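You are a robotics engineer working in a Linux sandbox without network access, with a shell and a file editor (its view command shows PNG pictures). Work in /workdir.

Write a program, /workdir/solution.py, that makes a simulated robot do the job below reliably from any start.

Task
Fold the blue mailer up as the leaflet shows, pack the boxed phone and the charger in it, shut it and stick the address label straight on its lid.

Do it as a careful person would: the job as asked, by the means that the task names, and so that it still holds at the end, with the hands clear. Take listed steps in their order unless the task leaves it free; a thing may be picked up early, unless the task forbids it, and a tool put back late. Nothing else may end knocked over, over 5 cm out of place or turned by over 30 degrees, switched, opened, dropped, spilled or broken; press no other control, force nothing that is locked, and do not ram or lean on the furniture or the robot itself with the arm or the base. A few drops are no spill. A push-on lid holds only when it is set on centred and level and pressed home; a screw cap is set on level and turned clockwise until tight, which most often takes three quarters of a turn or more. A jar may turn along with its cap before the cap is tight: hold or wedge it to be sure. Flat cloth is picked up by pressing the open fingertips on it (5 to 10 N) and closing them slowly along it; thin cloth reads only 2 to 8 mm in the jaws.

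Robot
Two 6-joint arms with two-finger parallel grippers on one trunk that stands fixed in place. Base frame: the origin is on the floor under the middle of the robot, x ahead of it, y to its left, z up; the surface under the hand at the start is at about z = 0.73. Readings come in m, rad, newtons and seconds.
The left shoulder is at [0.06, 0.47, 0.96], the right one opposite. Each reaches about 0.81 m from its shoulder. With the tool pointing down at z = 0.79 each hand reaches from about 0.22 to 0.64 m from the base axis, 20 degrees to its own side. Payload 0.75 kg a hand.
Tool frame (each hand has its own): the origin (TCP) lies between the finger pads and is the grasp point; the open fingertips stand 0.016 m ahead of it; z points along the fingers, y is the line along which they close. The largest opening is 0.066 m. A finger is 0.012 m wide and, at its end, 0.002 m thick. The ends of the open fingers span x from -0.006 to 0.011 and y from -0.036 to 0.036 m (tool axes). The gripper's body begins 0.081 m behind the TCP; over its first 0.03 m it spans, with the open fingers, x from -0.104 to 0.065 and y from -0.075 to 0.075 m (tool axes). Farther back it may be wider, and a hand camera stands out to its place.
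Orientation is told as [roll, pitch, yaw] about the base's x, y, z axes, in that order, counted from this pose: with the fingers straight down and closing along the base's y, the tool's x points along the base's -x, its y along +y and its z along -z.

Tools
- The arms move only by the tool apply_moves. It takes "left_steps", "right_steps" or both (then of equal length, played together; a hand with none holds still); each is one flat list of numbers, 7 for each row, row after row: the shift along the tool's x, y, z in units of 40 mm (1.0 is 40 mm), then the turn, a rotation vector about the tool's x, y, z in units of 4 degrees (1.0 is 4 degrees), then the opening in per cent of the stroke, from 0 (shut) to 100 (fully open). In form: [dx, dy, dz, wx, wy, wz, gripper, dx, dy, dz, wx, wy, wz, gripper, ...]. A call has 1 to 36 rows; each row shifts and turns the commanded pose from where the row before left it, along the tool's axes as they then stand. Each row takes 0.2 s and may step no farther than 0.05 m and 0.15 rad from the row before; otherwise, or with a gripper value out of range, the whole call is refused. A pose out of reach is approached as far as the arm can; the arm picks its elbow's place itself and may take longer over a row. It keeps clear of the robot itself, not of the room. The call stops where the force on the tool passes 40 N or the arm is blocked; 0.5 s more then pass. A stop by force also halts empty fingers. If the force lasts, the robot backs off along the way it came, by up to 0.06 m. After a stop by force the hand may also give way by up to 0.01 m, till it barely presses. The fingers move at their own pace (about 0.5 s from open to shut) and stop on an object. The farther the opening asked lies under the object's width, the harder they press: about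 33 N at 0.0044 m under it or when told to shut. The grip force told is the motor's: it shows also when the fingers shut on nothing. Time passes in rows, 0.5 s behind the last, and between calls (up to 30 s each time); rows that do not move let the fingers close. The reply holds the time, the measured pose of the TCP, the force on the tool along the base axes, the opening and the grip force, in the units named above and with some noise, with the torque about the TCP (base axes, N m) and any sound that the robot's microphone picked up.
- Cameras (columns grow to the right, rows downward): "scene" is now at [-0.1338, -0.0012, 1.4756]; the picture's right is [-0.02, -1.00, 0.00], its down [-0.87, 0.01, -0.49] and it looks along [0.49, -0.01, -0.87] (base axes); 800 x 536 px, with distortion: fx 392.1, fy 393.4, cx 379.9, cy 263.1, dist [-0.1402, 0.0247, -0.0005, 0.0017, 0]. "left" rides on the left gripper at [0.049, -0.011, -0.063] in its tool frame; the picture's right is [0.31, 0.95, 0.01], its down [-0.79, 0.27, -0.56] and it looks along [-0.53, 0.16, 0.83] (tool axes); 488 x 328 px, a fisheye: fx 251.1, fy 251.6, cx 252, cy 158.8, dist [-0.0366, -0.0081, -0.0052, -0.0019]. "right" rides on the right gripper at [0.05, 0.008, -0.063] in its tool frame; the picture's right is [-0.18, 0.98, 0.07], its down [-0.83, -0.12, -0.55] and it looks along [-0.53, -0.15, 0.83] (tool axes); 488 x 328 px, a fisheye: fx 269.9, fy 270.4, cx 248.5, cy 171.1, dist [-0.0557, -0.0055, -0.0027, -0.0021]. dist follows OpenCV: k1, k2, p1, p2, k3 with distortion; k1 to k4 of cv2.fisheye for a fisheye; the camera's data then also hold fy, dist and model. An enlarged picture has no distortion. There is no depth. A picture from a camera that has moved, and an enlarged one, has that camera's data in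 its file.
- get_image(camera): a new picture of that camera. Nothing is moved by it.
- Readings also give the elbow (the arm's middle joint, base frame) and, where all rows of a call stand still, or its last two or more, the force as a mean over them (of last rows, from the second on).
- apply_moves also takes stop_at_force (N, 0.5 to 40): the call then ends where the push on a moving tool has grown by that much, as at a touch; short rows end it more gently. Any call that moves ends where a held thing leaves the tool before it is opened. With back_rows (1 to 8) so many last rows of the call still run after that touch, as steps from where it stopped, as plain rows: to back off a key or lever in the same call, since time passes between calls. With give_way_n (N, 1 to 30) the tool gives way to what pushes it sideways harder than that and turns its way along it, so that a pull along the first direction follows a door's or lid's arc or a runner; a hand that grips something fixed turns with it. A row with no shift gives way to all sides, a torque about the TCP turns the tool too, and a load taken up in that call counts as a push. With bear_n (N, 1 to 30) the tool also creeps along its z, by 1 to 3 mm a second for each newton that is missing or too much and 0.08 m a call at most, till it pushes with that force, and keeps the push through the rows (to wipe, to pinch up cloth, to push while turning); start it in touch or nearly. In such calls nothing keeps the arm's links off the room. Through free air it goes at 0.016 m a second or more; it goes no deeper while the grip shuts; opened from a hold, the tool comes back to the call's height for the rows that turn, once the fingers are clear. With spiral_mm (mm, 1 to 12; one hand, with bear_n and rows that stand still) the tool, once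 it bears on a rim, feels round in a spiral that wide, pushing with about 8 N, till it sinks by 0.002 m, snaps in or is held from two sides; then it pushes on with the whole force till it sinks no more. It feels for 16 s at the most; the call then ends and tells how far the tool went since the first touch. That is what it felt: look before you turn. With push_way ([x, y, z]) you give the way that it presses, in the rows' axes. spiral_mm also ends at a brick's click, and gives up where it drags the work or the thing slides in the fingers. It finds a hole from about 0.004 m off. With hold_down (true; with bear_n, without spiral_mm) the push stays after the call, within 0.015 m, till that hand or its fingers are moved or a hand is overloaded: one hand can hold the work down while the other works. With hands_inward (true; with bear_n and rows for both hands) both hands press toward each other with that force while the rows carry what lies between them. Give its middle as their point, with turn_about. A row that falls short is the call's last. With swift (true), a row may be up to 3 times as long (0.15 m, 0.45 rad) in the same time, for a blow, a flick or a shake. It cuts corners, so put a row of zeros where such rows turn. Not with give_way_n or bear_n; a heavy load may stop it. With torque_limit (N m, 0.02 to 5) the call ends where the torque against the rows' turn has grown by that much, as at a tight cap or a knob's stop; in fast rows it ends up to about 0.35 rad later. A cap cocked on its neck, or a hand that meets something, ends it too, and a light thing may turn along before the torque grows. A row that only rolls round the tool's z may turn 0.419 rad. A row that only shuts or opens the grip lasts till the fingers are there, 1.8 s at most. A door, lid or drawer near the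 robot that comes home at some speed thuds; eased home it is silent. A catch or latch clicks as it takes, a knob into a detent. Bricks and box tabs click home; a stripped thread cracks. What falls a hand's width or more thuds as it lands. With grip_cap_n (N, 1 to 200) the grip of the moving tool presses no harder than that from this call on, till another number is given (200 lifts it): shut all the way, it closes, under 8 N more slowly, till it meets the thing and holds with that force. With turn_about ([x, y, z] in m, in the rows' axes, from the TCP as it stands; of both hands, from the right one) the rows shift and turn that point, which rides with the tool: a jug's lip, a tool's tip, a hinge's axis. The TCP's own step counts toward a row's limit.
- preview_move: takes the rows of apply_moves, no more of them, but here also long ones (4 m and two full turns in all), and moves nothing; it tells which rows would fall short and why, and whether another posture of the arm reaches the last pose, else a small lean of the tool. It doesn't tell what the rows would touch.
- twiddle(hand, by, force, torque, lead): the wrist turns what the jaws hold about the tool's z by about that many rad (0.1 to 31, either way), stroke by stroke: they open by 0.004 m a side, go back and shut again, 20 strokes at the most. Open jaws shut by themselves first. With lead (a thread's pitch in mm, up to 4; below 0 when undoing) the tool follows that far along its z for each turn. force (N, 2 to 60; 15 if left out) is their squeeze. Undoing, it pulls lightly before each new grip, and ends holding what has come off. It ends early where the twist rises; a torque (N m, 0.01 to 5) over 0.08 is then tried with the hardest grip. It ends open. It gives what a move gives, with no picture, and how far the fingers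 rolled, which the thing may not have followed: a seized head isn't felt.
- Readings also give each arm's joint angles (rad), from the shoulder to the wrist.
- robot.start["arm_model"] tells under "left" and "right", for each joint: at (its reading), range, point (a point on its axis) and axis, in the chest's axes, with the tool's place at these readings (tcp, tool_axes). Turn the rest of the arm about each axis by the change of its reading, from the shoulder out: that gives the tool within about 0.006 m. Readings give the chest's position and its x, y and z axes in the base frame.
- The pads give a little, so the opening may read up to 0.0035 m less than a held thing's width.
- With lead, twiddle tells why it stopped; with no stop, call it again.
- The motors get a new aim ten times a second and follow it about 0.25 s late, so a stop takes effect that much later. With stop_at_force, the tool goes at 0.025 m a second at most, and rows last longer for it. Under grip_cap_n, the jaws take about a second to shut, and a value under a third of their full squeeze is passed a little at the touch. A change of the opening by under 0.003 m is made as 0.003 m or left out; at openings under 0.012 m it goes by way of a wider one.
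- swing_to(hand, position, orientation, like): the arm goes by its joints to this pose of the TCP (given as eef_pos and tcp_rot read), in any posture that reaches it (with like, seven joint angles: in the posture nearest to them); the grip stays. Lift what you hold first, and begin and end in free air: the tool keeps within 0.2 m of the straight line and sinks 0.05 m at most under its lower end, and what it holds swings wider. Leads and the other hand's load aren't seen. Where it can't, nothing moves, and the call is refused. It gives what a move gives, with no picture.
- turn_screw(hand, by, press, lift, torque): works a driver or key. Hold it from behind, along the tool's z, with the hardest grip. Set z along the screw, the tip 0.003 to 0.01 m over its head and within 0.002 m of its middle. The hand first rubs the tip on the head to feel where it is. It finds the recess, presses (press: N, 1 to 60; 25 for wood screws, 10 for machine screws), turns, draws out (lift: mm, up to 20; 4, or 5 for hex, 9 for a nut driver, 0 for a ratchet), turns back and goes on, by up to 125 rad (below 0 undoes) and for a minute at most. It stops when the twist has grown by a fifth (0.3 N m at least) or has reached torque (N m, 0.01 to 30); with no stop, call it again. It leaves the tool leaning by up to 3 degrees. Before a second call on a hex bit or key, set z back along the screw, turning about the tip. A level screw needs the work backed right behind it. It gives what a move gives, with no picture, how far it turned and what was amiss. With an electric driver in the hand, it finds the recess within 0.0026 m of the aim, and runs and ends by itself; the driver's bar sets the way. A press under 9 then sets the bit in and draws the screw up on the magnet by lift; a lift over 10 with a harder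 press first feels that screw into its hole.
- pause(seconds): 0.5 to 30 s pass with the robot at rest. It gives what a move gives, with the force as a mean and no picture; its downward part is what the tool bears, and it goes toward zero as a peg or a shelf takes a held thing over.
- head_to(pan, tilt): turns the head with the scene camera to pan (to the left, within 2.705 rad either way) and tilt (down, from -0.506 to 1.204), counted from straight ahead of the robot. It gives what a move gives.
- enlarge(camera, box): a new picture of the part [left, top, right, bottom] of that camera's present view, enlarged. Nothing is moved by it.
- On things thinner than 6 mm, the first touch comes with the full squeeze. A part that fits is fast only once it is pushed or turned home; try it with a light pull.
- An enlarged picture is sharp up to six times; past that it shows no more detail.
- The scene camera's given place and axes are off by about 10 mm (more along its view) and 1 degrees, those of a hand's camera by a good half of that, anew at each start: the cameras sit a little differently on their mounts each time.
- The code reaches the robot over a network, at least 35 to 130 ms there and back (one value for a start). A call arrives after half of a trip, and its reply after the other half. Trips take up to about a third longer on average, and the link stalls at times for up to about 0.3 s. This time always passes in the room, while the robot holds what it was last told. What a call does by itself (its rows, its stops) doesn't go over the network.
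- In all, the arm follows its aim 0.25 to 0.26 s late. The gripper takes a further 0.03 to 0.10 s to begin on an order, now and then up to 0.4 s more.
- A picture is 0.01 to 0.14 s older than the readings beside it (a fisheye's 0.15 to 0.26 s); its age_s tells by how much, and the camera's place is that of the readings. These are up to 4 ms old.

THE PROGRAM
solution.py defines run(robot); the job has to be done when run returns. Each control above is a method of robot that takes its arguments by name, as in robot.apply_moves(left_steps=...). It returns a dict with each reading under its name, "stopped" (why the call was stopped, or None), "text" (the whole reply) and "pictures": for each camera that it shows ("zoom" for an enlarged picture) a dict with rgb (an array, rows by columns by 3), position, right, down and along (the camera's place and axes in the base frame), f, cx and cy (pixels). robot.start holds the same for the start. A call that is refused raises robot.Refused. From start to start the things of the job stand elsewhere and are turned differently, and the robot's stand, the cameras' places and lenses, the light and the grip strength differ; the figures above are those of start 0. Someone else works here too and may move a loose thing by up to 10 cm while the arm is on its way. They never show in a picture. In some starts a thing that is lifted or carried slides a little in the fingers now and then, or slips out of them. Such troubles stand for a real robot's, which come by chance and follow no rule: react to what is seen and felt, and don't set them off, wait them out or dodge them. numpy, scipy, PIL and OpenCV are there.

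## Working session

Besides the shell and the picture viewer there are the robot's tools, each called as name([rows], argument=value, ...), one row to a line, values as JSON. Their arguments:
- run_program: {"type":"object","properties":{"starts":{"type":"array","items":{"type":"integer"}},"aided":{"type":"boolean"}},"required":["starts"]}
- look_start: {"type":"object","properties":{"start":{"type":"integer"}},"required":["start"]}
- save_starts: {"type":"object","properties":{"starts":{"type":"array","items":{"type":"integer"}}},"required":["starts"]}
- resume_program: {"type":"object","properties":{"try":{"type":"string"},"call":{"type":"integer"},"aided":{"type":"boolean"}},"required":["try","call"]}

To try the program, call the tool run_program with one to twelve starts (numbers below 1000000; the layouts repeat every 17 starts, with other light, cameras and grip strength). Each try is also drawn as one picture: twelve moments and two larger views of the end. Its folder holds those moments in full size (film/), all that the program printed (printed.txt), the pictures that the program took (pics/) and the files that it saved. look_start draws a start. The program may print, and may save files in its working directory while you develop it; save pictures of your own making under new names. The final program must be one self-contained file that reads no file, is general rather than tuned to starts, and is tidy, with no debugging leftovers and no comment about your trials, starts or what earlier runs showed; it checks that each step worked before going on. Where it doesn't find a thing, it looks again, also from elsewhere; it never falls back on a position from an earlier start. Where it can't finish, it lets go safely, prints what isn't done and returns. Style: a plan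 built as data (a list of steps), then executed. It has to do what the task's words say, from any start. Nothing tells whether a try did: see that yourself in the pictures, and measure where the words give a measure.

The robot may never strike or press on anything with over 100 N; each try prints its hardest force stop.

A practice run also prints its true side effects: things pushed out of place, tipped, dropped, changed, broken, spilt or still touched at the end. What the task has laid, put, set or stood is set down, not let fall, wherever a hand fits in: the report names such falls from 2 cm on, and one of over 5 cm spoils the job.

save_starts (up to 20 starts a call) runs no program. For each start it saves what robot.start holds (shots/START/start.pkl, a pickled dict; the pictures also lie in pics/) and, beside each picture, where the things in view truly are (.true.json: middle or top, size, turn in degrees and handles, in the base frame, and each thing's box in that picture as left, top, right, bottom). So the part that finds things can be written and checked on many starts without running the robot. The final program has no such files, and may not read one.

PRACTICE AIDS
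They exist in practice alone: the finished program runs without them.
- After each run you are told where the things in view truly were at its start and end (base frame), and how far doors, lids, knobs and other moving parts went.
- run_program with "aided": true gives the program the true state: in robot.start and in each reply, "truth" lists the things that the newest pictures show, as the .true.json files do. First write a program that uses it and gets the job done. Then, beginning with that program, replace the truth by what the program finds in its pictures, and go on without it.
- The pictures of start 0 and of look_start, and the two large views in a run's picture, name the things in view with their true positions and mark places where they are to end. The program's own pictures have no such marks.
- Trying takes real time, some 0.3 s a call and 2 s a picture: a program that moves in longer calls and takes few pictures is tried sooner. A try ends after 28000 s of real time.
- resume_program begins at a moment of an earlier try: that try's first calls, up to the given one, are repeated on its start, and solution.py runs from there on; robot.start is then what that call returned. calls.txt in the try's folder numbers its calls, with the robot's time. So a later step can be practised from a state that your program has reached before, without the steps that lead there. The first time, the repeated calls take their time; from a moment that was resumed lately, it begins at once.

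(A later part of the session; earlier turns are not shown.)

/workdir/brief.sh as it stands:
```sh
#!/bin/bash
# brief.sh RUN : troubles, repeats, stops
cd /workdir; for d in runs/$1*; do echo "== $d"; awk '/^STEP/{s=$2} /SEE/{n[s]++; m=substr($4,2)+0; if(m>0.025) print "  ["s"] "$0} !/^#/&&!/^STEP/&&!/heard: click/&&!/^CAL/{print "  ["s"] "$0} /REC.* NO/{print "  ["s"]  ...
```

```bash
cd /workdir && cat exp/dev.py exp/truth.py exp/all.py exp/r.py; cat lib.py tr3.py; ./brief.sh 076_start0; ./brief.sh 076_start21; ./brief.sh 076_start22
```

```text
import pickle, sys, os, traceback, time
np.set_printoptions(suppress=True, linewidth=220, precision=1)
LONG={'front':'front wall','back':'back wall','lid':'lid','flap':'tuck flap'}; SHORT={'front':'F','back':'B','lid':'L','flap':'T'}
for _s in HANDS:
    for _a,_b,_c in (('front ear','front ear','fe'),('back ear','back ear','be'),('outer','outer wall','o'),('top','wall top','t'),('inner','inner wall','i'),('wing','lid wing','w')):
        LONG[_s+' '+_a]=_s+' '+_b; SHORT[_s+' '+_a]=_s[0]+_c
class Spy:
    def __init__(s,robot): s.r=robot; s.start=robot.start; s.Refused=robot.Refused; s.n=0; s.truth={}; s.fresh={}; s.shown={}; s.note(robot.start)
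    def note(s,r):
        for t in r.get('truth') or []: s.truth[t['name']]=t; s.fresh[t['name']]=t
        f=s.fresh; m=f.get('blue mailer'); P='blue mailer '
        if m and r.get('truth'):
            X=rot_z(np.radians(m['yaw']+90))[:,0]
            for par,ch,sg in (('back wall','back ear',1),('front wall','front ear',-1),('lid','lid wing',1)):
                for h in HANDS:
                    c=f.get(P+h+' '+ch)
                    if c and P+par not in f and (par!='lid' or P+'back wall' in f):
                        a=np.array(c['axis'])*SIDE[h]; a=np.degrees(np.arctan2(sg*a[2],a@X)); a=(a+90)%360-90
                        f[P+par]={'now':a-(f[P+'back wall']['now'] if par=='lid' else 0)}
    def __getattr__(s,name):
        def f(**k):
            s.n+=1
            if name not in('get_image','enlarge'): s.fresh={}
            r=getattr(s.r,name)(**k); s.note(r)
            if r.get('stopped'): print('   STOP',s.n,r['stopped'][:160])
            for line in r['text'].split('\n'):
                key=line.split(':')[0]
                if name not in('get_image','enlarge') and not key.startswith(('left_','right_','left joints','right joints','chest','head pan','stopped','stops so')) and key!='t': print('   TEXT',s.n,line[:200])
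            return r
        return f
def true_angles(spy): return {n:spy.fresh['blue mailer '+l]['now'] for n,l in LONG.items() if 'blue mailer '+l in spy.fresh}
def true_state(job):
    f=job.body.robot.fresh; P=[]; A=true_angles(job.body.robot); B=None
    for h in HANDS:
        t=A.pop(h+' top',None); i=A.pop(h+' inner',None)
        if t is not None and i is not None: A[h+' inner']=t+i
    for n in ('front','back','left outer','right outer'):
        t=f.get('blue mailer '+LONG[n])
        if t and 'pivot' in t: P.append((PANELS[n][1],t['pivot']))
    m=f.get('blue mailer')
    if m: P.append((np.zeros(3),m['centre']))
    if m or len(P)>1:
        yaw=np.radians(m['yaw']+90) if m else yaw_of(job.box); a,b=map(np.array,zip(*P))
        x=least_squares(lambda x:np.r_[(apply(flat_pose(x[0],x[1],0,x[2]),a)-b)[:,:2].ravel(),(x[2]-yaw)*(0.057 if m else 1e-4)],[0.3,0,yaw]).x
        B=flat_pose(x[0],x[1],job.box[2,3],x[2])
    return B,A
def changes(spy):
    out=''
    for n,a in true_angles(spy).items():
        if abs(a-spy.shown.get(n,0))>=1.5: spy.shown[n]=a; out+=' %s%.0f'%(SHORT[n],a+.01)
    for n,k in (('blue mailer','box'),(PHONE,'ph'),(CHARGER,'ch'),(LABEL,'lab'),('label feeder','feed')):
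        m=spy.fresh.get(n)
        if m:
            v=np.array([*np.array(m['centre'])*1000,m['yaw']+90*(k in('box','lab')),m['tilt']])
            if np.abs(v-spy.shown.get(k,0)).max()>=2: spy.shown[k]=v; out+=' %s(%.0f %.0f %.0f y%.0f t%.0f)'%(k,*v)
    return out
FINE=set(); EYES=[]; SHOW=set(); FOCUS=[20,0,50,200]
def ints(v): return ' '.join('%d'%round(x) for x in v)
def _trace(self,paths,step=30,_play=Hands.play,**o):
    f=sys._getframe(1)
    while f.f_code.co_name=='go': f=f.f_back
    if f.f_code.co_name in FINE and len(paths)==1:
        (h,path),=paths.items()
        for a in path: _trace(self,{h:[a]},step,**o)
        return
    try:
        _play(self,paths,step,**o)
        if f.f_code.co_name=='_trace' or f.f_code.co_name in SHOW: self.zoom(apply(self.box,mm(*FOCUS[:3])),FOCUS[3]/1000); [self.body.look(h) for h in EYES]
    finally:
        b=self.body; B=self.box if self.box is not None else np.eye(4); s=''
        for h in paths:
            a=paths[h][-1]; p=apply(inv(B)@b.where(h),a.at)*1000
            if f.f_code.co_name!='park': s+=' %s[%s] e[%s] F[%s] g%.1f'%(h[0].upper(),ints(p),ints(p-apply(inv(B)@a.T,a.at)*1000),ints(np.array(b.reply[h+'_force'])@B[:3,:3]),b.reply[h+'_grip_width']*1000)
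        print('#%d %s%s |%s'%(b.robot.n,f.f_code.co_name,s,changes(b.robot)))
class _P(pickle.Pickler):
    def persistent_id(s,o):
        if isinstance(o,type) and globals().get(o.__name__) is o and o.__module__==Spy.__module__: return o.__name__
class _U(pickle.Unpickler):
    def persistent_load(s,n): return globals()[n]
def dump(o,path):
    with open(path,'wb') as f: _P(f).dump(o)
def load(path): return _U(open(path,'rb')).load()
def small(v): v=copy.copy(v); v.rgb=v.rgb.astype(np.uint8); return v
def save(job,name):
    r=job.body.robot; job.body.robot=None; rep=job.body.reply; job.body.reply={k:v for k,v in rep.items() if k!='pictures'}
    w=job.wide; job.wide=copy.copy(w); job.wide.rgb=None
    dump((job,r.n,r.truth,r.shown),'ck_%s.pkl'%name); job.body.robot=r; job.wide=w; job.body.reply=rep
def resume(spy,path):
    job,spy.n,spy.truth,spy.shown=load('/workdir/runs/'+path); job.body.robot=spy; return job
STEPS=[(s,st[i+1:]) for st in PLAN for i,s in enumerate(st)]
def steps(job,first=0,last=99):
    for k,(s,rest) in list(enumerate(STEPS))[first:last+1]:
        save(job,k); print('STEP',k,s.name,'call',job.body.robot.n,'t',round(job.body.reply['t'])); job.carry_out(s,rest)
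    save(job,k+1); print('END',k+1,'call',job.body.robot.n,'t',round(job.body.reply['t']))
def run(robot):
    sys.stdout=open('out.txt','w',buffering=1); Hands.play=_trace
    try: main(Spy(robot))
    except Exception: traceback.print_exc(file=sys.stdout)
def dbg(job,*a):
    if type(job) is Job and type(job.body.robot) is Spy: print('   ',*a)
def state(job,tag=''):
    if type(job) is not Job or type(job.body.robot) is not Spy: return
    job.body.look('scene'); job.body.look('left'); job.body.look('right'); job.zoom(apply(job.box,mm(*FOCUS[:3])),FOCUS[3]/1000)
    print('   ',tag,' '.join('%s%.0f'%(SHORT[n],a) for n,a in true_angles(job.body.robot).items()))
def hands_now(job): return {h:(job.body.where(h),job.body.reply[h+'_grip_width']) for h in HANDS}
def true_thing(job,name):
    t=job.body.robot.truth[name]; s=np.array(t['size'])
    if name==LABEL: return Block(flat_pose(*t['centre'][:2],job.box[2,3]+FEEDER_HEIGHT,np.radians(t['yaw']+90)),mm(76,56,0))
    return Block(flat_pose(*t['centre'][:2],job.box[2,3]+s[2],np.radians(t['yaw'])),s)
def _tracker(job,_f=Looker.tracker):
    t=_f(job); fit=t.fit
    def f(before,expected,changed,known):
        x=fit(before,expected,changed,known); r=job.body.robot; B,A=true_state(job); a=dict(zip(CREASES,x[3:]))
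        dump(dict(view=small(t.view),box=job.box,angles=dict(job.angles),before=before,names=changed,B=B,A=A,hands=hands_now(job),unknown=np.packbits(t.card==0)),'see_%03d.pkl'%r.n)
        print('#%d SEE t%d m%.3f box(%.0f %.0f y%.1f)'%(r.n,job.body.reply['t'],t.misfit(x),*x[:3]),'' if B is None else 'err(%s %.1f)'%(ints(x[:2]-1000*B[:2,3]),x[2]-np.degrees(yaw_of(B))),
              ' '.join('%s%.0f'%(SHORT[n],a[n])+('/%.0f'%A[n] if n in A else '') for i,n in enumerate(CREASES) if n in changed or abs(x[3+i]-before[3+i])>3 or abs(a[n]-A.get(n,a[n]))>4),'|',changes(r))
        return x
    t.fit=f; return t
Looker.tracker=_tracker
_rec=recognise; _fo=find_outline; _fi=fit_outline; LAST={}
def find_outline(*a): r=_fo(*a); LAST['s']=r[1]; return r
def fit_outline(*a): r=_fi(*a); LAST['f']=r; return r
def recognise(view,name,*a):
    b=_rec(view,name,*a); r=LAST['robot']; T,sz,sh=LAST['f']; t=r.truth.get(name)
    dump(dict(view=small(view),name=name,args=a,truth=t),'rec_%03d.pkl'%r.n)
    print('#%d REC'%r.n,name[:5],view.camera,'yes' if b else 'NO','s%.2f sh%.2f'%(LAST['s'],sh),ints(T[:2,3]*1000),'y%.1f'%np.degrees(yaw_of(T)),
          'err(%s %.1f)'%(ints((T[:2,3]-t['centre'][:2])*1000),np.degrees(wrap(2*(yaw_of(T)-np.radians(t['yaw']+90*(name==LABEL))))/2)) if t else '','|',changes(r))
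    return b
_init=Spy.__init__
def _i(s,robot): _init(s,robot); LAST['robot']=s
Spy.__init__=_i
def main(robot):
    job=Job(Body(robot)); job.prepare(PREPARATION[0]); save(job,'cal'); print('CAL call',robot.n,job.box[:3,3]*1000,np.degrees(yaw_of(job.box)))
    job.prepare(PREPARATION[1]); steps(job)
SHOW={'crease_front'}; FOCUS[:]=[0,0,60,230]
def main(robot):
    job=resume(robot,'074_start7/ck_2.pkl'); steps(job,2,4)
import glob,pickle,json,sys
for _f in sorted(glob.glob('/workdir/src/*.py')): exec(compile(open(_f).read(),_f,'exec'))
exec(open('/workdir/exp/dev.py').read())
def shot(s):
    r=pickle.load(open(f'/workdir/shots/{s}/start.pkl','rb')); T={}
    for c in ('scene','left','right'):
        for t in json.load(open(f'/workdir/shots/{s}/pics/000_{c}.true.json'))['things']: T[t['name']]=t
    return r,T
def pic(path):
    d=json.load(open(path[:-4]+'.json')); d['rgb']=cv2.imread(path)[...,::-1]; return View(d)
exec(open('/workdir/lib.py').read())
for d in sorted(glob.glob('runs/074*')):
    L=open(d+'/out.txt').read(); m=re.search(r'STEP 18 .* call (\d+)',L)
    if not m: continue
    n=int(m[1]); fs=sorted(glob.glob(d+'/see_*.pkl')); out=''
    k=[i for i,f in enumerate(fs) if int(f[-7:-4])>n][0]
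    for f,g in list(zip(fs,fs[1:]))[k-5:k+1]:
        s=load(f); t=load(g); a=dict(zip(CREASES,t['before'][3:]))
        out+=' | '+' '.join('%.0f/%.0f'%(a[c],s['A'].get(c,np.nan)) for c in ('back','lid','flap'))
    print(d[5:],out.replace('/nan',''))
== runs/076_start0
  [18] Traceback (most recent call last):
  [18]   File "solution.py", line 2160, in run
  [18]     try: main(Spy(robot))
  [18]          ~~~~^^^^^^^^^^^^
  [18]   File "solution.py", line 2197, in main
  [18]     job.prepare(PREPARATION[1]); steps(job)
  [18]                                  ~~~~~^^^^^
  [18]   File "solution.py", line 2156, in steps
  [18]     save(job,k); print('STEP',k,s.name,'call',job.body.robot.n,'t',round(job.body.reply['t'])); job.carry_out(s,rest)
  [18]                                                                                                 ~~~~~~~~~~~~~^^^^^^^^
  [18]   File "solution.py", line 2011, in carry_out
  [18]     raise Trouble("it didn't work in four tries")
  [18] <run_path>.Trouble: it didn't work in four tries
== runs/076_start21
  [21] Traceback (most recent call last):
  [21]   File "solution.py", line 2160, in run
  [21]     try: main(Spy(robot))
  [21]          ~~~~^^^^^^^^^^^^
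  [21]   File "solution.py", line 2197, in main
  [21]     job.prepare(PREPARATION[1]); steps(job)
  [21]                                  ~~~~~^^^^^
  [21]   File "solution.py", line 2156, in steps
  [21]     save(job,k); print('STEP',k,s.name,'call',job.body.robot.n,'t',round(job.body.reply['t'])); job.carry_out(s,rest)
  [21]                                                                                                 ~~~~~~~~~~~~~^^^^^^^^
  [21]   File "solution.py", line 2011, in carry_out
  [21]     raise Trouble("it didn't work in four tries")
  [21] <run_path>.Trouble: it didn't work in four tries
== runs/076_start22
  [] #55 REC charg left NO s-0.02 sh0.00 278 323 y-61.0 err(75 10 -11.0) | 
  [] #58 REC charg scene NO s0.55 sh0.20 546 521 y-36.6 err(343 208 13.4) | 
  [] #60 REC charg left NO s0.44 sh0.22 406 220 y31.8 err(203 -93 81.8) | 
  [] #62 REC charg left NO s0.44 sh0.23 467 408 y-25.4 err(264 95 24.6) | 
  [] #64 REC charg left NO s0.40 sh0.22 676 222 y29.2 err(473 -91 79.2) | 
  [] #66 REC charg left NO s0.41 sh0.22 679 71 y29.4 err(476 -242 79.4) | 
  [] #68 REC charg left NO s0.44 sh0.20 535 369 y-4.5 err(332 56 45.5) | 
  []    TEXT 71 left hand out of reach, approached as far as the arm can: row 14 (row 14: the arm would meet the robot's body; short by 0.008 m and 0.017 rad)
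  []    TEXT 73 left hand out of reach, approached as far as the arm can: row 1 (row 1: the arm would meet the robot's body; short by 0.02 m and 0.0 rad)
  [] #81 REC charg scene NO s0.54 sh0.10 449 382 y-46.2 err(246 69 3.8) | 
  [] #83 REC charg left NO s0.26 sh0.42 288 215 y-31.8 err(85 -98 18.2) | 
  [] #85 REC charg left NO s0.49 sh0.17 501 525 y22.5 err(298 212 72.5) | 
  [] #87 REC charg left NO s0.24 sh0.37 680 225 y-19.4 err(477 -88 30.6) | 
  [] #89 REC charg left NO s0.24 sh0.33 619 173 y81.0 err(416 -140 -49.0) | 
  [] #91 REC charg left NO s0.29 sh0.45 411 228 y-31.0 err(208 -85 19.0) | 
  [] #104 REC charg scene NO s0.56 sh0.20 546 521 y-36.3 err(343 208 13.7) | 
  [] #106 REC charg left NO s0.26 sh0.42 288 215 y-32.2 err(85 -98 17.8) | 
  [] #108 REC charg left NO s0.48 sh0.12 502 525 y22.7 err(299 212 72.7) | 
  [] #110 REC charg left NO s0.26 sh0.37 680 226 y-19.2 err(477 -87 30.8) | 
  [] #112 REC charg left NO s0.24 sh0.33 619 172 y81.2 err(416 -141 -48.8) | 
  [] #114 REC charg left NO s0.29 sh0.50 411 228 y-30.6 err(208 -85 19.4) | 
  [17]    STOP 392 stopped in row 11 (left hand): the arm was blocked (arm near the robot's body); the commanded pose is now the measured one
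  [17]    TEXT 392 left hand out of reach, approached as far as the arm can: row 11 (row 11: the arm would meet the robot's body; short by 0.016 m and 0.0 rad)
  [17] pack the charger: stopped in row 11 (left hand): the arm was blocked (arm near the robot's body)
  [17] #399 REC charg scene NO s0.20 sh0.65 303 -43 y81.3 err(100 -356 -48.7) | 
  [17]    STOP 401 stopped in row 11 (left hand): the arm was blocked (arm near the robot's body); the commanded pose is now the measured one
  [17]    TEXT 401 left hand out of reach, approached as far as the arm can: row 11 (row 11: the arm would meet the robot's body; short by 0.016 m and 0.0 rad)
  [17] pack the charger: stopped in row 11 (left hand): the arm was blocked (arm near the robot's body)
  [17] #408 REC charg scene NO s0.22 sh0.70 302 -47 y81.4 err(99 -360 -48.6) | 
  [17]    STOP 410 stopped in row 11 (left hand): the arm was blocked (arm near the robot's body); the commanded pose is now the measured one
  [17]    TEXT 410 left hand out of reach, approached as far as the arm can: row 11 (row 11: the arm would meet the robot's body; short by 0.018 m and 0.0 rad)
  [17] pack the charger: stopped in row 11 (left hand): the arm was blocked (arm near the robot's body)
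  [17] #417 REC charg scene NO s0.18 sh0.67 303 -43 y81.5 err(100 -356 -48.5) | 
  [17]    STOP 419 stopped in row 10 (left hand): the arm was blocked (arm near the robot's body); the commanded pose is now the measured one
  [17] pack the charger: stopped in row 10 (left hand): the arm was blocked (arm near the robot's body)
  [17] #426 REC charg scene NO s0.21 sh0.70 302 -47 y81.4 err(99 -360 -48.6) | 
  [17] Traceback (most recent call last):
  [17]   File "solution.py", line 2160, in run
  [17]     try: main(Spy(robot))
  [17]          ~~~~^^^^^^^^^^^^
  [17]   File "solution.py", line 2197, in main
  [17]     job.prepare(PREPARATION[1]); steps(job)
  [17]                                  ~~~~~^^^^^
  [17]   File "solution.py", line 2156, in steps
  [17]     save(job,k); print('STEP',k,s.name,'call',job.body.robot.n,'t',round(job.body.reply['t'])); job.carry_out(s,rest)
  [17]                                                                                                 ~~~~~~~~~~~~~^^^^^^^^
  [17]   File "solution.py", line 2011, in carry_out
  [17]     raise Trouble("it didn't work in four tries")
  [17] <run_path>.Trouble: it didn't work in four tries
```

```bash
cd /workdir && grep -n "^STEP 1[5-9]" runs/076_start0/out.txt; awk '/^STEP 16/{p=1} p' runs/076_start0/out.txt | grep -v "park |$" | cut -c1-200 | head -90
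```

```text
273:STEP 15 roll and lock the left side wall call 298 t 849
286:STEP 16 pack the boxed phone call 310 t 882
306:STEP 17 pack the charger call 329 t 922
322:STEP 18 fold the tuck flap call 344 t 954
STEP 16 pack the boxed phone call 310 t 882
#311 release R[-3 -87 22] e[4 0 2] F[1 1 -2] g20.2 |
#312 release R[-23 -88 88] e[-1 -1 -1] F[0 1 -2] g20.2 |
#314 close_in L[141 331 57] e[2 0 2] F[1 0 3] g66.0 |
#315 REC boxed left yes s0.53 sh0.78 512 312 y-59.7 err(-1 1 0.3) | 
#316 pick L[142 332 24] e[1 0 0] F[1 0 2] g66.0 |
#317 pick L[140 333 8] e[1 0 1] F[-1 1 2] g66.0 |
#318 pick L[140 333 7] e[0 0 0] F[-3 1 2] g55.7 |
#319 pick L[139 334 39] e[0 1 -1] F[-1 0 -5] g55.7 | ph(512 311 770 y-60 t0)
#320 pack L[1 0 90] e[3 0 0] F[-6 9 -1] g55.7 | ph(368 -21 822 y-91 t0)
#321 REC boxed scene yes s0.58 sh0.78 370 -20 y89.2 err(2 1 0.2) | 
#322 pack L[2 0 39] e[3 -1 1] F[1 -2 0] g55.7 | ph(370 -21 771 y-91 t0)
#323 pack L[2 0 18] e[3 -1 0] F[0 -1 1] g55.7 | ph(369 -20 750 y-91 t0)
#324 pack L[2 1 17] e[3 0 -1] F[1 0 2] g57.4 | ph(370 -21 742 y-91 t0)
#325 pack L[3 -2 46] e[4 -2 4] F[3 -4 -2] g63.4 |
#326 pack L[0 1 93] e[4 0 3] F[0 1 -3] g63.4 |
#328 SEE t921 m0.001 box(368 -19 y-0.8) err(-1 1 0.2) rw-0/9 | 
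#329 REC boxed scene yes s0.96 sh1.00 369 -20 y89.2 err(-1 1 0.2) | 
STEP 17 pack the charger call 329 t 922
#330 close_in L[-78 366 56] e[2 0 1] F[0 0 3] g65.8 |
#331 REC charg left yes s0.91 sh0.97 296 351 y-6.3 err(1 0 -0.3) | 
#332 pick L[-76 368 25] e[2 0 1] F[1 -1 2] g65.8 |
#333 pick L[-77 368 9] e[2 -1 2] F[1 0 2] g65.8 |
#334 pick L[-77 368 8] e[2 -1 1] F[1 0 2] g40.5 |
#335 pick L[-79 368 41] e[0 -1 1] F[-1 -1 -4] g40.5 | ch(293 350 771 y174 t0)
#336 pack L[2 -1 92] e[4 -1 2] F[-6 9 0] g40.5 | ch(371 -18 823 y89 t0)
#337 pack L[2 -2 49] e[3 -2 2] F[1 -2 0] g40.5 | ch(371 -19 780 y89 t0)
#338 pack L[2 -2 29] e[3 -2 2] F[1 -1 2] g40.5 | ch(371 -20 760 y89 t0)
#339 pack L[2 -1 27] e[3 -1 0] F[0 0 1] g44.4 | ch(371 -19 758 y89 t0)
#340 pack L[3 -3 56] e[4 -3 5] F[5 -8 -1] g51.5 |
#341 pack L[1 -1 92] e[5 -1 2] F[-1 0 -3] g51.5 |
#343 SEE t954 m0.001 box(368 -19 y-0.7) err(-1 1 0.2) rw-0/9 | 
#344 REC charg scene yes s0.87 sh1.00 370 -19 y89.7 err(-1 0 0.7) | 
STEP 18 fold the tuck flap call 344 t 954
#345 hold_side R[-7 -90 20] e[1 0 0] F[-2 -3 2] g27.3 |
#346 hold_side R[-6 -90 20] e[2 0 0] F[2 2 14] g8.4 |
#347 carry R[-18 -27 21] e[4 -6 1] F[-3 -12 15] g8.4 | B89 box(359 42 732 y-1 t0) ph(361 40 742 y-91 t0) ch(362 35 758 y89 t0)
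#349 SEE t967 m0.000 box(359 42 y-1.0) err(-1 0 0.2) rw-0/9 | 
#350 release R[-8 -80 23] e[1 1 3] F[1 2 -3] g20.2 | box(355 48 732 y-1 t0) ph(357 46 742 y-91 t0) ch(358 41 758 y88 t0)
#351 release R[-24 -81 90] e[0 0 1] F[1 2 -3] g20.2 |
#354 hold_flap L[134 56 168] e[4 -1 1] F[-4 2 2] g36.5 |
#355 hold_flap L[135 55 168] e[4 -2 2] F[-3 2 2] g1.8 | L-38
#356 bend L[59 56 197] e[7 -1 5] F[5 -1 6] g1.8 | B91 L-8 T6
#358 bend L[26 56 137] e[1 -1 -3] F[-3 1 7] g1.8 | T131 lw-7
#360 bend L[23 55 168] e[3 -2 0] F[4 -4 2] g2.0 | T85 lw-3
#361 SEE t1011 m0.006 box(354 47 y-0.5) err(-1 0 -0.5) L-0/-10 T31/84 rw-0/9 | 
#362 bend L[39 55 191] e[5 -2 3] F[1 -2 4] g2.0 | L-11 T43 box(349 52 732 y0 t0) ph(351 50 742 y-90 t0) ch(353 45 758 y90 t0)
#363 bend L[25 55 137] e[1 -2 -3] F[-3 1 5] g1.8 | T133 lw-8 box(347 53 732 y-1 t0) ph(349 51 742 y-91 t0) ch(351 46 758 y89 t0)
#365 bend L[23 55 167] e[3 -2 -1] F[4 -3 1] g2.0 | T87 lw-3
#366 SEE t1032 m0.000 box(346 51 y0.1) err(0 -1 0.1) L-5/-12 T40/87 rw0/9 | 
#367 bend L[35 55 187] e[4 -2 2] F[1 -2 2] g2.0 | L-9 T50 box(344 55 732 y1 t0) ph(346 53 742 y-90 t0) ch(348 48 758 y90 t0)
#368 bend L[25 55 137] e[1 -2 -3] F[-3 0 6] g1.8 | T131 lw-7 box(342 56 732 y0 t0) ph(344 54 742 y-90 t0) ch(346 49 758 y90 t0)
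#370 bend L[23 55 168] e[3 -2 0] F[4 -4 1] g2.0 | T85 lw-3
#371 SEE t1054 m0.006 box(341 55 y0.5) err(-1 0 0.0) L0/-10 T29/85 rw-0/9 | 
#372 bend L[40 55 192] e[4 -2 3] F[0 -1 4] g2.0 | T40 box(338 60 732 y0 t0) ph(341 58 742 y-90 t0) ch(343 53 758 y90 t0)
#373 bend L[25 55 137] e[0 -2 -3] F[-2 1 6] g1.8 | T131 lw-6 box(336 60 732 y0 t0) ph(339 59 742 y-90 t0) ch(341 54 758 y90 t0)
#375 bend L[24 54 168] e[4 -3 0] F[3 -1 1] g2.0 | T86 lw-3
#376 SEE t1075 m0.008 box(336 60 y0.7) err(-1 0 0.1) L-0/-11 T29/86 rw1/9 | 
Traceback (most recent call last):
  File "solution.py", line 2160, in run
    try: main(Spy(robot))
         ~~~~^^^^^^^^^^^^
  File "solution.py", line 2197, in main
    job.prepare(PREPARATION[1]); steps(job)
                                 ~~~~~^^^^^
  File "solution.py", line 2156, in steps
    save(job,k); print('STEP',k,s.name,'call',job.body.robot.n,'t',round(job.body.reply['t'])); job.carry_out(s,rest)
                                                                                                ~~~~~~~~~~~~~^^^^^^^^
  File "solution.py", line 2011, in carry_out
    raise Trouble("it didn't work in four tries")
<run_path>.Trouble: it didn't work in four tries
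```

```bash
cd /workdir && awk '/^STEP 18/{p=1} p' runs/076_start21/out.txt | grep -v "park |$" | cut -c1-200 | head -130
```

```text
STEP 18 fold the tuck flap call 337 t 939
#338 hold_side R[-10 -90 16] e[-1 0 -4] F[-3 -3 2] g26.2 |
#339 hold_side R[-9 -90 16] e[-1 0 -4] F[2 5 14] g8.3 |
#340 carry R[-14 -9 16] e[0 -4 -4] F[-3 -11 14] g8.3 | box(351 61 727 y-1 t0) ph(350 60 737 y-91 t0) ch(344 49 754 y-91 t0)
#342 SEE t952 m0.000 box(357 64 y-0.8) err(6 3 0.2) rw-1/9 | 
#343 release R[-8 -82 22] e[0 3 1] F[1 3 -3] g20.5 | box(350 63 727 y-1 t0) ph(349 62 737 y-91 t0)
#344 release R[-25 -85 86] e[-2 1 -3] F[0 0 -2] g20.3 | ch(343 51 754 y-91 t0)
#347 hold_flap L[134 55 161] e[-1 -2 -1] F[-4 1 2] g34.3 |
#348 hold_flap L[135 54 162] e[0 -3 -1] F[-5 2 2] g2.0 |
#349 bend L[52 56 191] e[0 -1 -2] F[4 -1 3] g2.0 | B91 L-3 T2 box(348 64 727 y0 t0) ph(347 63 737 y-90 t0) ch(341 52 754 y-90 t0)
#351 bend L[20 54 139] e[-5 -3 -1] F[-4 0 8] g2.0 | L4 T121 lw-4 box(351 63 727 y-2 t0) ph(350 63 737 y-93 t0) ch(344 51 754 y-92 t0)
#353 bend L[17 54 166] e[-2 -3 -2] F[3 -3 1] g2.0 | L3 T73 lw-3
#354 SEE t996 m0.007 box(359 68 y-2.4) err(6 4 -0.6) L3/3 T75/73 rw-1/9 | 
STEP 19 fold the right wing call 354 t 996
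#355 bend L[14 53 166] e[-6 -4 -2] F[-2 -1 8] g2.0 | box(349 66 727 y-3 t0) ph(348 65 737 y-94 t0) ch(342 54 754 y-93 t0)
#356 fold_wing R[76 -123 111] e[-1 -1 -4] F[-5 -4 2] g0.0 |
#357 fold_wing R[31 -48 112] e[1 -1 -3] F[-4 -4 3] g0.0 | L1 T74 rw164 box(350 68 727 y-3 t0) ph(349 67 737 y-94 t0)
#359 fold_wing R[6 -123 125] e[-2 0 -2] F[3 3 -4] g0.0 | rw95
#361 SEE t1018 m0.007 box(357 72 y-3.2) err(8 4 -0.0) rw94/95 | 
STEP 20 fold the left wing call 361 t 1018
#362 hold_flap R[12 -58 163] e[-2 -1 -4] F[-3 -5 3] g20.0 | rw99
#363 hold_flap R[15 -57 167] e[0 0 1] F[-3 -6 6] g2.0 | T77 rw96 ch(343 56 754 y-93 t0)
#364 release L[21 53 167] e[-1 -1 0] F[1 0 -4] g20.3 |
#365 release L[10 119 171] e[-1 -4 1] F[3 -2 -4] g20.3 |
#366 bend R[17 -57 167] e[-3 0 -1] F[-1 0 11] g2.0 | L-1 T79
#367 fold_wing L[76 120 115] e[-1 -1 0] F[1 0 1] g0.0 |
#368 fold_wing L[29 46 113] e[-1 -2 -2] F[-5 2 2] g0.0 | lw158
#370 fold_wing L[6 119 126] e[-1 -3 -1] F[3 0 -3] g0.0 | lw92
#372 SEE t1050 m0.001 box(357 71 y-2.7) err(8 3 -0.0) T79/79 lw93/92 | 
STEP 21 shut the lid call 372 t 1050
#374 hold_flap L[14 54 165] e[-4 -3 0] F[-4 3 3] g20.0 | lw94
#375 hold_flap L[15 54 165] e[-3 -3 0] F[-3 4 3] g2.0 | lw92
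#376 release R[21 -57 170] e[0 0 3] F[0 0 -4] g20.3 |
#377 release R[8 -126 168] e[-3 0 -2] F[2 3 -4] g20.3 |
#379 bend L[-56 54 105] e[-2 -3 2] F[-3 0 6] g2.0 | L46 T77 ph(347 68 737 y-93 t0) ch(341 56 754 y-93 t0)
#380 shut_lid R[5 -5 107] e[-1 -1 -2] F[2 1 2] g0.0 |
#381 shut_lid R[4 -5 105] e[3 -1 2] F[6 -1 7] g0.0 | L49 T74
#382 release L[-57 54 103] e[-5 -3 -1] F[-3 1 2] g15.8 | L54 T72 box(345 69 727 y-3 t0) ph(343 68 737 y-93 t0) ch(337 57 754 y-93 t0)
#383 release L[-63 123 99] e[-2 -4 0] F[2 -1 1] g16.0 | L56
#384 shut_lid R[-5 -4 97] e[-6 0 -6] F[2 0 4] g0.0 |
#385 shut_lid L[-74 -1 119] e[-2 -1 0] F[-2 4 0] g0.0 |
#386 shut_lid L[-38 -2 82] e[3 -2 2] F[-3 1 2] g0.0 | L67 T90 box(366 67 727 y-4 t0) ph(363 66 737 y-94 t0) ch(358 55 754 y-94 t0)
#387 shut_lid L[-43 -1 73] e[4 -1 4] F[1 0 2] g0.0 R[-13 -5 82] e[-5 -1 -6] F[1 1 4] g0.0 | L76 T72
#388 shut_lid L[-67 57 135] e[-2 -3 0] F[0 -1 -4] g0.0 |
#389 shut_lid R[-15 -5 69] e[-1 -1 1] F[1 -3 8] g0.0 | F91 L85 T58
#390 press_lid L[-28 43 78] e[0 -2 0] F[0 -2 2] g0.0 |
#391 press_lid L[-30 44 65] e[-2 -1 3] F[-4 7 17] g0.0 | L87 T41
#392 shut_lid R[-16 -5 78] e[-3 -1 -3] F[1 3 -4] g0.0 | T39
#393 let_go R[-12 -23 119] e[-1 0 -1] F[4 4 -3] g0.0 |
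#394 park | box(368 66 727 y-4 t0)
#396 leave_lid L[-28 43 72] e[0 -2 2] F[1 0 -2] g0.0 | L83 T58
#397 let_go L[-27 63 121] e[0 -2 1] F[2 -3 -1] g0.0 | L53
#401 SEE t1121 m0.000 box(373 69 y-4.0) err(5 3 0.0) L66/53 T90 | 
#402 shut_lid R[-2 -5 98] e[2 -1 1] F[3 1 2] g0.0 | L58
#403 shut_lid R[-10 -5 85] e[-2 -1 -4] F[1 0 1] g0.0 | L70
#404 shut_lid R[-5 -4 96] e[-5 0 -6] F[-2 0 -3] g0.0 | L60
#405 shut_lid L[-69 1 106] e[-1 1 -1] F[-3 4 1] g0.0 |
#406 shut_lid L[-38 3 78] e[3 3 -1] F[-4 4 2] g0.0 | L67 T78 box(389 63 727 y-6 t0) ph(384 63 737 y-96 t0) ch(378 52 754 y-95 t0)
#407 shut_lid L[-41 2 72] e[6 2 2] F[0 -1 2] g0.0 R[-11 -5 83] e[-3 -1 -6] F[2 0 2] g0.0 | L77 T72
#408 shut_lid L[-65 61 134] e[0 1 -1] F[0 0 -3] g0.0 |
#409 shut_lid R[-13 -4 70] e[1 0 1] F[0 -3 8] g0.0 | L85 T58
#410 press_lid L[-29 47 76] e[-1 2 -2] F[0 0 2] g0.0 |
#411 press_lid L[-29 47 64] e[-1 2 2] F[-3 3 14] g0.0 | T48
#412 shut_lid R[-13 -3 83] e[0 1 3] F[4 5 -4] g0.0 |
#413 let_go R[-12 -24 121] e[0 0 1] F[4 5 -2] g0.0 |
#416 leave_lid L[-28 47 72] e[0 2 2] F[0 0 -3] g0.0 | L82 T58
#417 let_go L[-26 65 120] e[1 0 0] F[4 -3 -1] g0.0 | L53
#419 SEE t1172 m0.000 box(395 66 y-5.5) err(5 3 0.1) L54/53 T90 | 
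#420 shut_lid R[5 -4 107] e[1 0 -1] F[1 1 1] g0.0 |
#421 shut_lid R[-6 -4 97] e[-5 0 -4] F[2 0 1] g0.0 | L60
#422 shut_lid R[-5 -3 99] e[-5 1 -3] F[-4 -4 2] g0.0 | L58
#423 shut_lid L[-68 3 105] e[-1 3 -2] F[-3 4 1] g0.0 |
#424 shut_lid L[-37 4 79] e[3 4 0] F[-5 4 1] g0.0 | L65 T81 box(410 59 727 y-7 t0) ph(403 59 737 y-97 t0) ch(397 49 754 y-96 t0)
#425 shut_lid L[-41 3 72] e[6 3 2] F[1 -1 2] g0.0 R[-11 -3 83] e[-2 1 -5] F[2 2 2] g0.0 | L76 T72 box(412 59 727 y-7 t0) ph(405 59 737 y-97 t0)
#426 shut_lid L[-65 61 134] e[0 1 -1] F[0 -1 -3] g0.0 |
#427 shut_lid R[-13 -3 70] e[1 1 2] F[2 -1 7] g0.0 | L84 T61
#428 press_lid L[-29 46 79] e[0 1 1] F[1 -2 2] g0.0 |
#429 press_lid L[-29 47 64] e[-1 2 2] F[-6 3 14] g0.0 | L86 T49
#430 shut_lid R[-12 -2 84] e[1 2 4] F[5 5 -3] g0.0 |
#431 let_go R[-8 -24 122] e[3 -1 2] F[4 5 -2] g0.0 | T47
#434 leave_lid L[-27 46 71] e[2 1 1] F[0 1 -2] g0.0 | L82 T58 ch(399 48 754 y-97 t0)
#435 let_go L[-25 67 118] e[1 2 -2] F[5 -4 -2] g0.0 | L53
#437 SEE t1221 m0.000 box(418 63 y-7.2) err(5 5 0.3) L56/54 T90 | 
#438 shut_lid R[4 -3 106] e[1 1 0] F[2 2 1] g0.0 |
#439 shut_lid R[-7 -2 95] e[-5 2 -5] F[2 1 3] g0.0 | L62
#440 shut_lid R[-6 -3 96] e[-6 1 -6] F[-3 -3 2] g0.0 |
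#441 shut_lid L[-67 2 104] e[0 2 -2] F[-3 4 1] g0.0 | L61
#442 shut_lid L[-36 4 79] e[5 4 0] F[-6 4 1] g0.0 | L67 T77 box(434 55 727 y-10 t0) ph(425 55 737 y-100 t0) ch(418 44 754 y-99 t0)
#443 shut_lid L[-41 3 71] e[6 3 1] F[1 0 2] g0.0 R[-11 -4 82] e[-3 0 -7] F[3 2 2] g0.0 | L77 T72
#444 shut_lid L[-65 61 134] e[0 1 -1] F[-1 0 -3] g0.0 |
#445 shut_lid R[-13 -3 70] e[1 1 1] F[1 0 7] g0.0 | L85 T61
#446 press_lid L[-27 46 78] e[1 1 0] F[1 -1 2] g0.0 |
#447 press_lid L[-28 47 64] e[1 2 3] F[-2 4 13] g0.0 | L86 T51 ch(420 44 754 y-99 t0)
#448 shut_lid R[-13 -2 84] e[0 2 3] F[5 5 -3] g0.0 |
#449 let_go R[-10 -23 122] e[1 1 2] F[4 5 -3] g0.0 |
#450 park | T50
#452 leave_lid L[-28 48 69] e[0 3 -1] F[-1 1 -3] g0.0 | L71 T70 box(444 52 727 y-14 t0) ph(434 53 737 y-103 t0) ch(427 43 754 y-102 t0)
#453 let_go L[-25 65 119] e[1 0 -1] F[5 -3 -2] g0.0 | L53
#455 SEE t1271 m0.003 box(449 57 y-13.5) err(5 5 0.2) L56/53 T86 | 
#456 SEE t1271 m0.004 box(449 57 y-13.5) err(5 5 0.2) L56/53 T86 | 
Traceback (most recent call last):
  File "solution.py", line 2160, in run
    try: main(Spy(robot))
         ~~~~^^^^^^^^^^^^
  File "solution.py", line 2197, in main
    job.prepare(PREPARATION[1]); steps(job)
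                                 ~~~~~^^^^^
  File "solution.py", line 2156, in steps
    save(job,k); print('STEP',k,s.name,'call',job.body.robot.n,'t',round(job.body.reply['t'])); job.carry_out(s,rest)
                                                                                                ~~~~~~~~~~~~~^^^^^^^^
  File "solution.py", line 2011, in carry_out
    raise Trouble("it didn't work in four tries")
<run_path>.Trouble: it didn't work in four tries
```

```bash
cd /workdir && cat tab.py; python3 tab.py 074,076 21 21 L,T,boxx shut_lid 8; for d in runs/074* runs/076*; do echo $d $(grep CAL $d/out.txt | head -1) $(grep -m1 -o "box([0-9 -]* y[-0-9]* t[0-9]*)" $d/out.txt) $(awk '/^STEP 20/{p=1} p' $d/out.txt | grep -m1 -o "err([^)]*)"); done
```

```text
"""tab.py RUNGLOB first last keys funcs : true values after each call in these steps"""
import sys,glob,re
for d in sorted(sum((glob.glob('runs/'+g+'*') for g in sys.argv[1].split(',')),[])):
    st=-1; S={}; out=[]
    for l in open(d+'/out.txt'):
        if l.startswith('STEP'): st=int(l.split()[1])
        if not l.startswith('#') or '|' not in l: continue
        a,b=l.rsplit('|',1)
        for k,v in re.findall(r'(\w+)\(([^)]*)\)',b): v=v.split(); S.update({k+'x':v[0],k+'y':v[1],k+'z':v[2],k+'a':v[3][1:],k+'t':v[4][1:]})
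        for k,v in re.findall(r' ([A-Za-z]+)(-?\d+)',re.sub(r'\([^)]*\)','',b)): S[k]=v
        for k in 'Fe': 
            m=re.search(' '+k+r'\[([^]]*)\]',a)
            if m: S.update(zip((k+'x',k+'y',k+'z'),m[1].split()))
        m=re.search(r' g([\d.]+)',a); S['g']=m[1] if m else ''
        if int(sys.argv[2])<=st<=int(sys.argv[3]) and a.split()[1] in sys.argv[5].split(','): out.append('/'.join(S.get(k,'?') for k in sys.argv[4].split(',')))
    if out: print(d[5:].replace('_start','_').ljust(7),' '.join(out[:int(sys.argv[6]) if len(sys.argv)>6 else 14]))
074_1   47/76/356 49/73/356 52/73/356 54/73/356 58/116/363 69/104/366 69/104/366 86/93/366
074_10  49/74/351 51/71/351 55/71/351 55/71/351 58/116/356 69/106/359 69/104/359 84/95/359
074_11  51/72/367 51/71/367 55/71/367 55/71/367 61/113/377 73/102/383 73/102/383 88/91/383
074_15  50/74/366 51/72/366 53/72/366 55/72/366 60/115/373 70/104/376 70/104/376 85/94/376
074_16  48/75/357 50/73/357 53/73/357 53/73/357 59/115/365 69/104/368 69/104/368 85/94/368
074_5   47/76/358 47/74/358 56/74/356 56/74/356 59/106/365 69/105/368 69/105/368 84/95/368
074_6   45/79/358 47/76/358 52/76/355 52/76/355 57/117/363 67/105/367 67/105/367 84/95/367
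074_9   44/80/359 49/74/359 51/74/353 51/74/353 62/113/370 71/103/372 71/103/372 86/94/372
076_10  50/74/355 50/72/355 53/72/353 53/72/353 58/116/360 69/104/363 69/104/363 85/95/363
076_13  50/73/366 51/72/366 54/72/366 54/72/366 59/115/374 69/104/378 69/104/378 85/94/378
076_2   52/71/356 54/69/356 56/69/356 56/69/354 63/111/367 73/103/369 73/103/369 87/93/369
076_20  50/74/355 50/72/355 53/72/355 55/72/355 59/115/361 69/104/365 69/104/365 85/95/365
076_21  46/77/350 49/74/350 56/72/345 56/72/345 67/90/366 76/72/366 76/72/366 85/58/366
076_26  48/76/350 50/73/350 53/73/349 53/73/349 62/113/363 72/103/366 72/103/366 87/92/366
076_29  49/74/365 51/71/365 56/71/365 56/71/365 60/115/372 69/104/372 69/104/372 84/95/372
076_31  48/76/355 50/73/355 56/73/355 56/73/355 62/111/364 71/104/364 71/104/364 87/93/364
076_7   49/75/360 49/74/360 51/74/358 52/74/358 55/119/362 66/109/365 66/105/365 84/96/365
076_8   48/76/352 48/74/352 50/74/352 50/74/350 56/118/358 68/105/361 68/105/361 84/95/361
runs/074_start0 CAL call 31 [316.6 -61.5 729.9] 3.4299984308960556 box(317 -63 732 y3 t0) err(0 1 -0.1)
runs/074_start1 CAL call 31 [322.7 -35.3 733.7] -3.5573317517923675 box(324 -37 734 y-4 t0) err(0 1 -0.4)
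runs/074_start10 CAL call 31 [270.3 19.8 729.2] -6.96803351285798 box(269 19 732 y-7 t0) err(1 0 0.2)
runs/074_start11 CAL call 31 [312.5 66.7 731.6] -12.526664637378127 box(313 65 732 y-12 t0) err(0 2 -0.2)
runs/074_start15 CAL call 31 [367.5 -40.1 727.5] 12.09673652387373 box(374 -41 730 y12 t0) err(-5 0 -0.1)
runs/074_start16 CAL call 31 [357.8 -77.1 731.3] 11.517512805188478 box(358 -77 733 y11 t0) err(0 0 0.4)
runs/074_start2 CAL call 31 [353.2 -77.2 732.3] -16.04130175054295 box(351 -75 733 y-15 t0) err(6 -1 -0.7)
runs/074_start5 CAL call 31 [296.4 74.5 731.2] -31.79497144818194 box(294 73 732 y-33 t0) err(2 2 1.0)
runs/074_start6 CAL call 31 [332.2 -60.2 730.7] 8.74786520023179 box(334 -61 733 y8 t0) err(-1 1 -0.1)
runs/074_start7 CAL call 31 [323.7 -20.4 728.8] -3.56973332845806 box(326 -28 729 y-4 t0)
runs/074_start8 CAL call 31 [338.1 0.9 727.2] 6.6980716280348265 box(338 2 728 y7 t0) err(2 1 -0.5)
runs/074_start9 CAL call 31 [307.4 55.2 721.9] 1.8104733251044465 box(308 54 722 y1 t0) err(0 2 0.7)
runs/076_start0 CAL call 31 [316.3 -61.6 729.8] 3.433413232013564 box(317 -63 732 y3 t0)
runs/076_start10 CAL call 31 [270.4 20.1 729.1] -6.927034617989578 box(269 19 732 y-7 t0) err(1 0 0.2)
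runs/076_start13 CAL call 31 [327. -88.9 720.9] -6.529829271664843 box(332 -87 721 y-6 t0) err(-4 -4 -0.7)
runs/076_start2 CAL call 31 [353. -77.4 732.5] -16.12837005032499 box(351 -75 733 y-15 t0) err(6 -3 -1.0)
runs/076_start20 CAL call 31 [334.1 25.4 735.2] -10.429321799231223 box(335 25 737 y-10 t0) err(1 0 -0.6)
runs/076_start21 CAL call 31 [361.8 -38.4 726.6] 2.298263251767243 box(355 -42 727 y2 t0) err(8 3 -0.0)
runs/076_start22 CAL call 31 [296.4 73.9 729.7] -31.954939356896745 box(294 73 732 y-33 t0)
runs/076_start26 CAL call 31 [306.2 54.6 719.6] 1.825980883397077 box(308 54 722 y1 t0) err(1 2 0.4)
runs/076_start29 CAL call 31 [346. -15.9 735.3] -2.362836369103997 box(347 -18 736 y-3 t0) err(-1 1 0.3)
runs/076_start31 CAL call 31 [357.8 65.6 732.8] -35.09756275110124 box(358 63 735 y-36 t0) err(2 3 0.9)
runs/076_start7 CAL call 31 [323.7 -20.3 728.6] -3.560514971532857 box(326 -28 729 y-4 t0) err(-2 8 0.0)
runs/076_start8 CAL call 31 [337.9 0.9 727.2] 6.717539053601164 box(338 2 728 y7 t0) err(2 -1 -0.4)
```

```bash
cd /workdir && python3 tab.py 076 21 21 L,ex,ez shut_lid,bend,release 10
```

```text
076_10  -3/2/4 -3/1/-1 50/-2/1 50/1/0 50/1/-1 53/-2/-1 53/-1/-1 53/0/-2 53/-1/1 58/2/1
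076_13  -2/3/1 -2/-1/-1 50/-1/2 50/1/0 51/0/0 51/-1/-1 51/0/0 54/-1/-2 54/-1/-1 59/4/-1
076_2   -4/1/4 -4/-1/-1 52/-1/0 52/-1/-3 54/-1/-3 56/-1/-3 56/1/-1 56/-3/-5 56/3/-1 63/5/-1
076_20  -4/2/1 -4/0/-2 50/-1/2 50/1/0 50/1/0 53/-2/-1 53/0/-1 53/-1/-2 55/0/0 59/2/0
076_21  -1/0/3 -1/-3/-2 46/-2/2 46/-1/-2 49/3/2 54/-5/-1 56/-2/0 56/-6/-6 56/-2/0 67/3/2
076_26  -4/3/3 -4/0/-1 48/-1/3 48/1/-2 50/3/-1 53/-3/0 53/0/-1 53/0/-3 53/0/0 62/5/0
076_29  -2/2/2 -2/1/0 49/-1/1 49/1/3 51/-1/1 53/-3/-2 53/-1/-2 56/-4/-3 56/-1/-2 60/2/-2
076_31  -2/3/3 -2/0/1 48/-1/1 48/1/0 50/2/1 54/-3/-2 54/-1/-2 56/-2/-3 56/-3/-2 62/1/-1
076_7   -4/2/4 -4/0/0 49/-2/0 49/1/3 49/-1/-3 51/-2/-2 51/-1/-2 51/-2/-3 52/0/-2 55/2/-2
076_8   -6/2/3 -6/0/-1 48/0/3 48/1/1 48/0/0 50/-1/0 50/0/-1 50/-2/0 50/1/0 56/3/0
```

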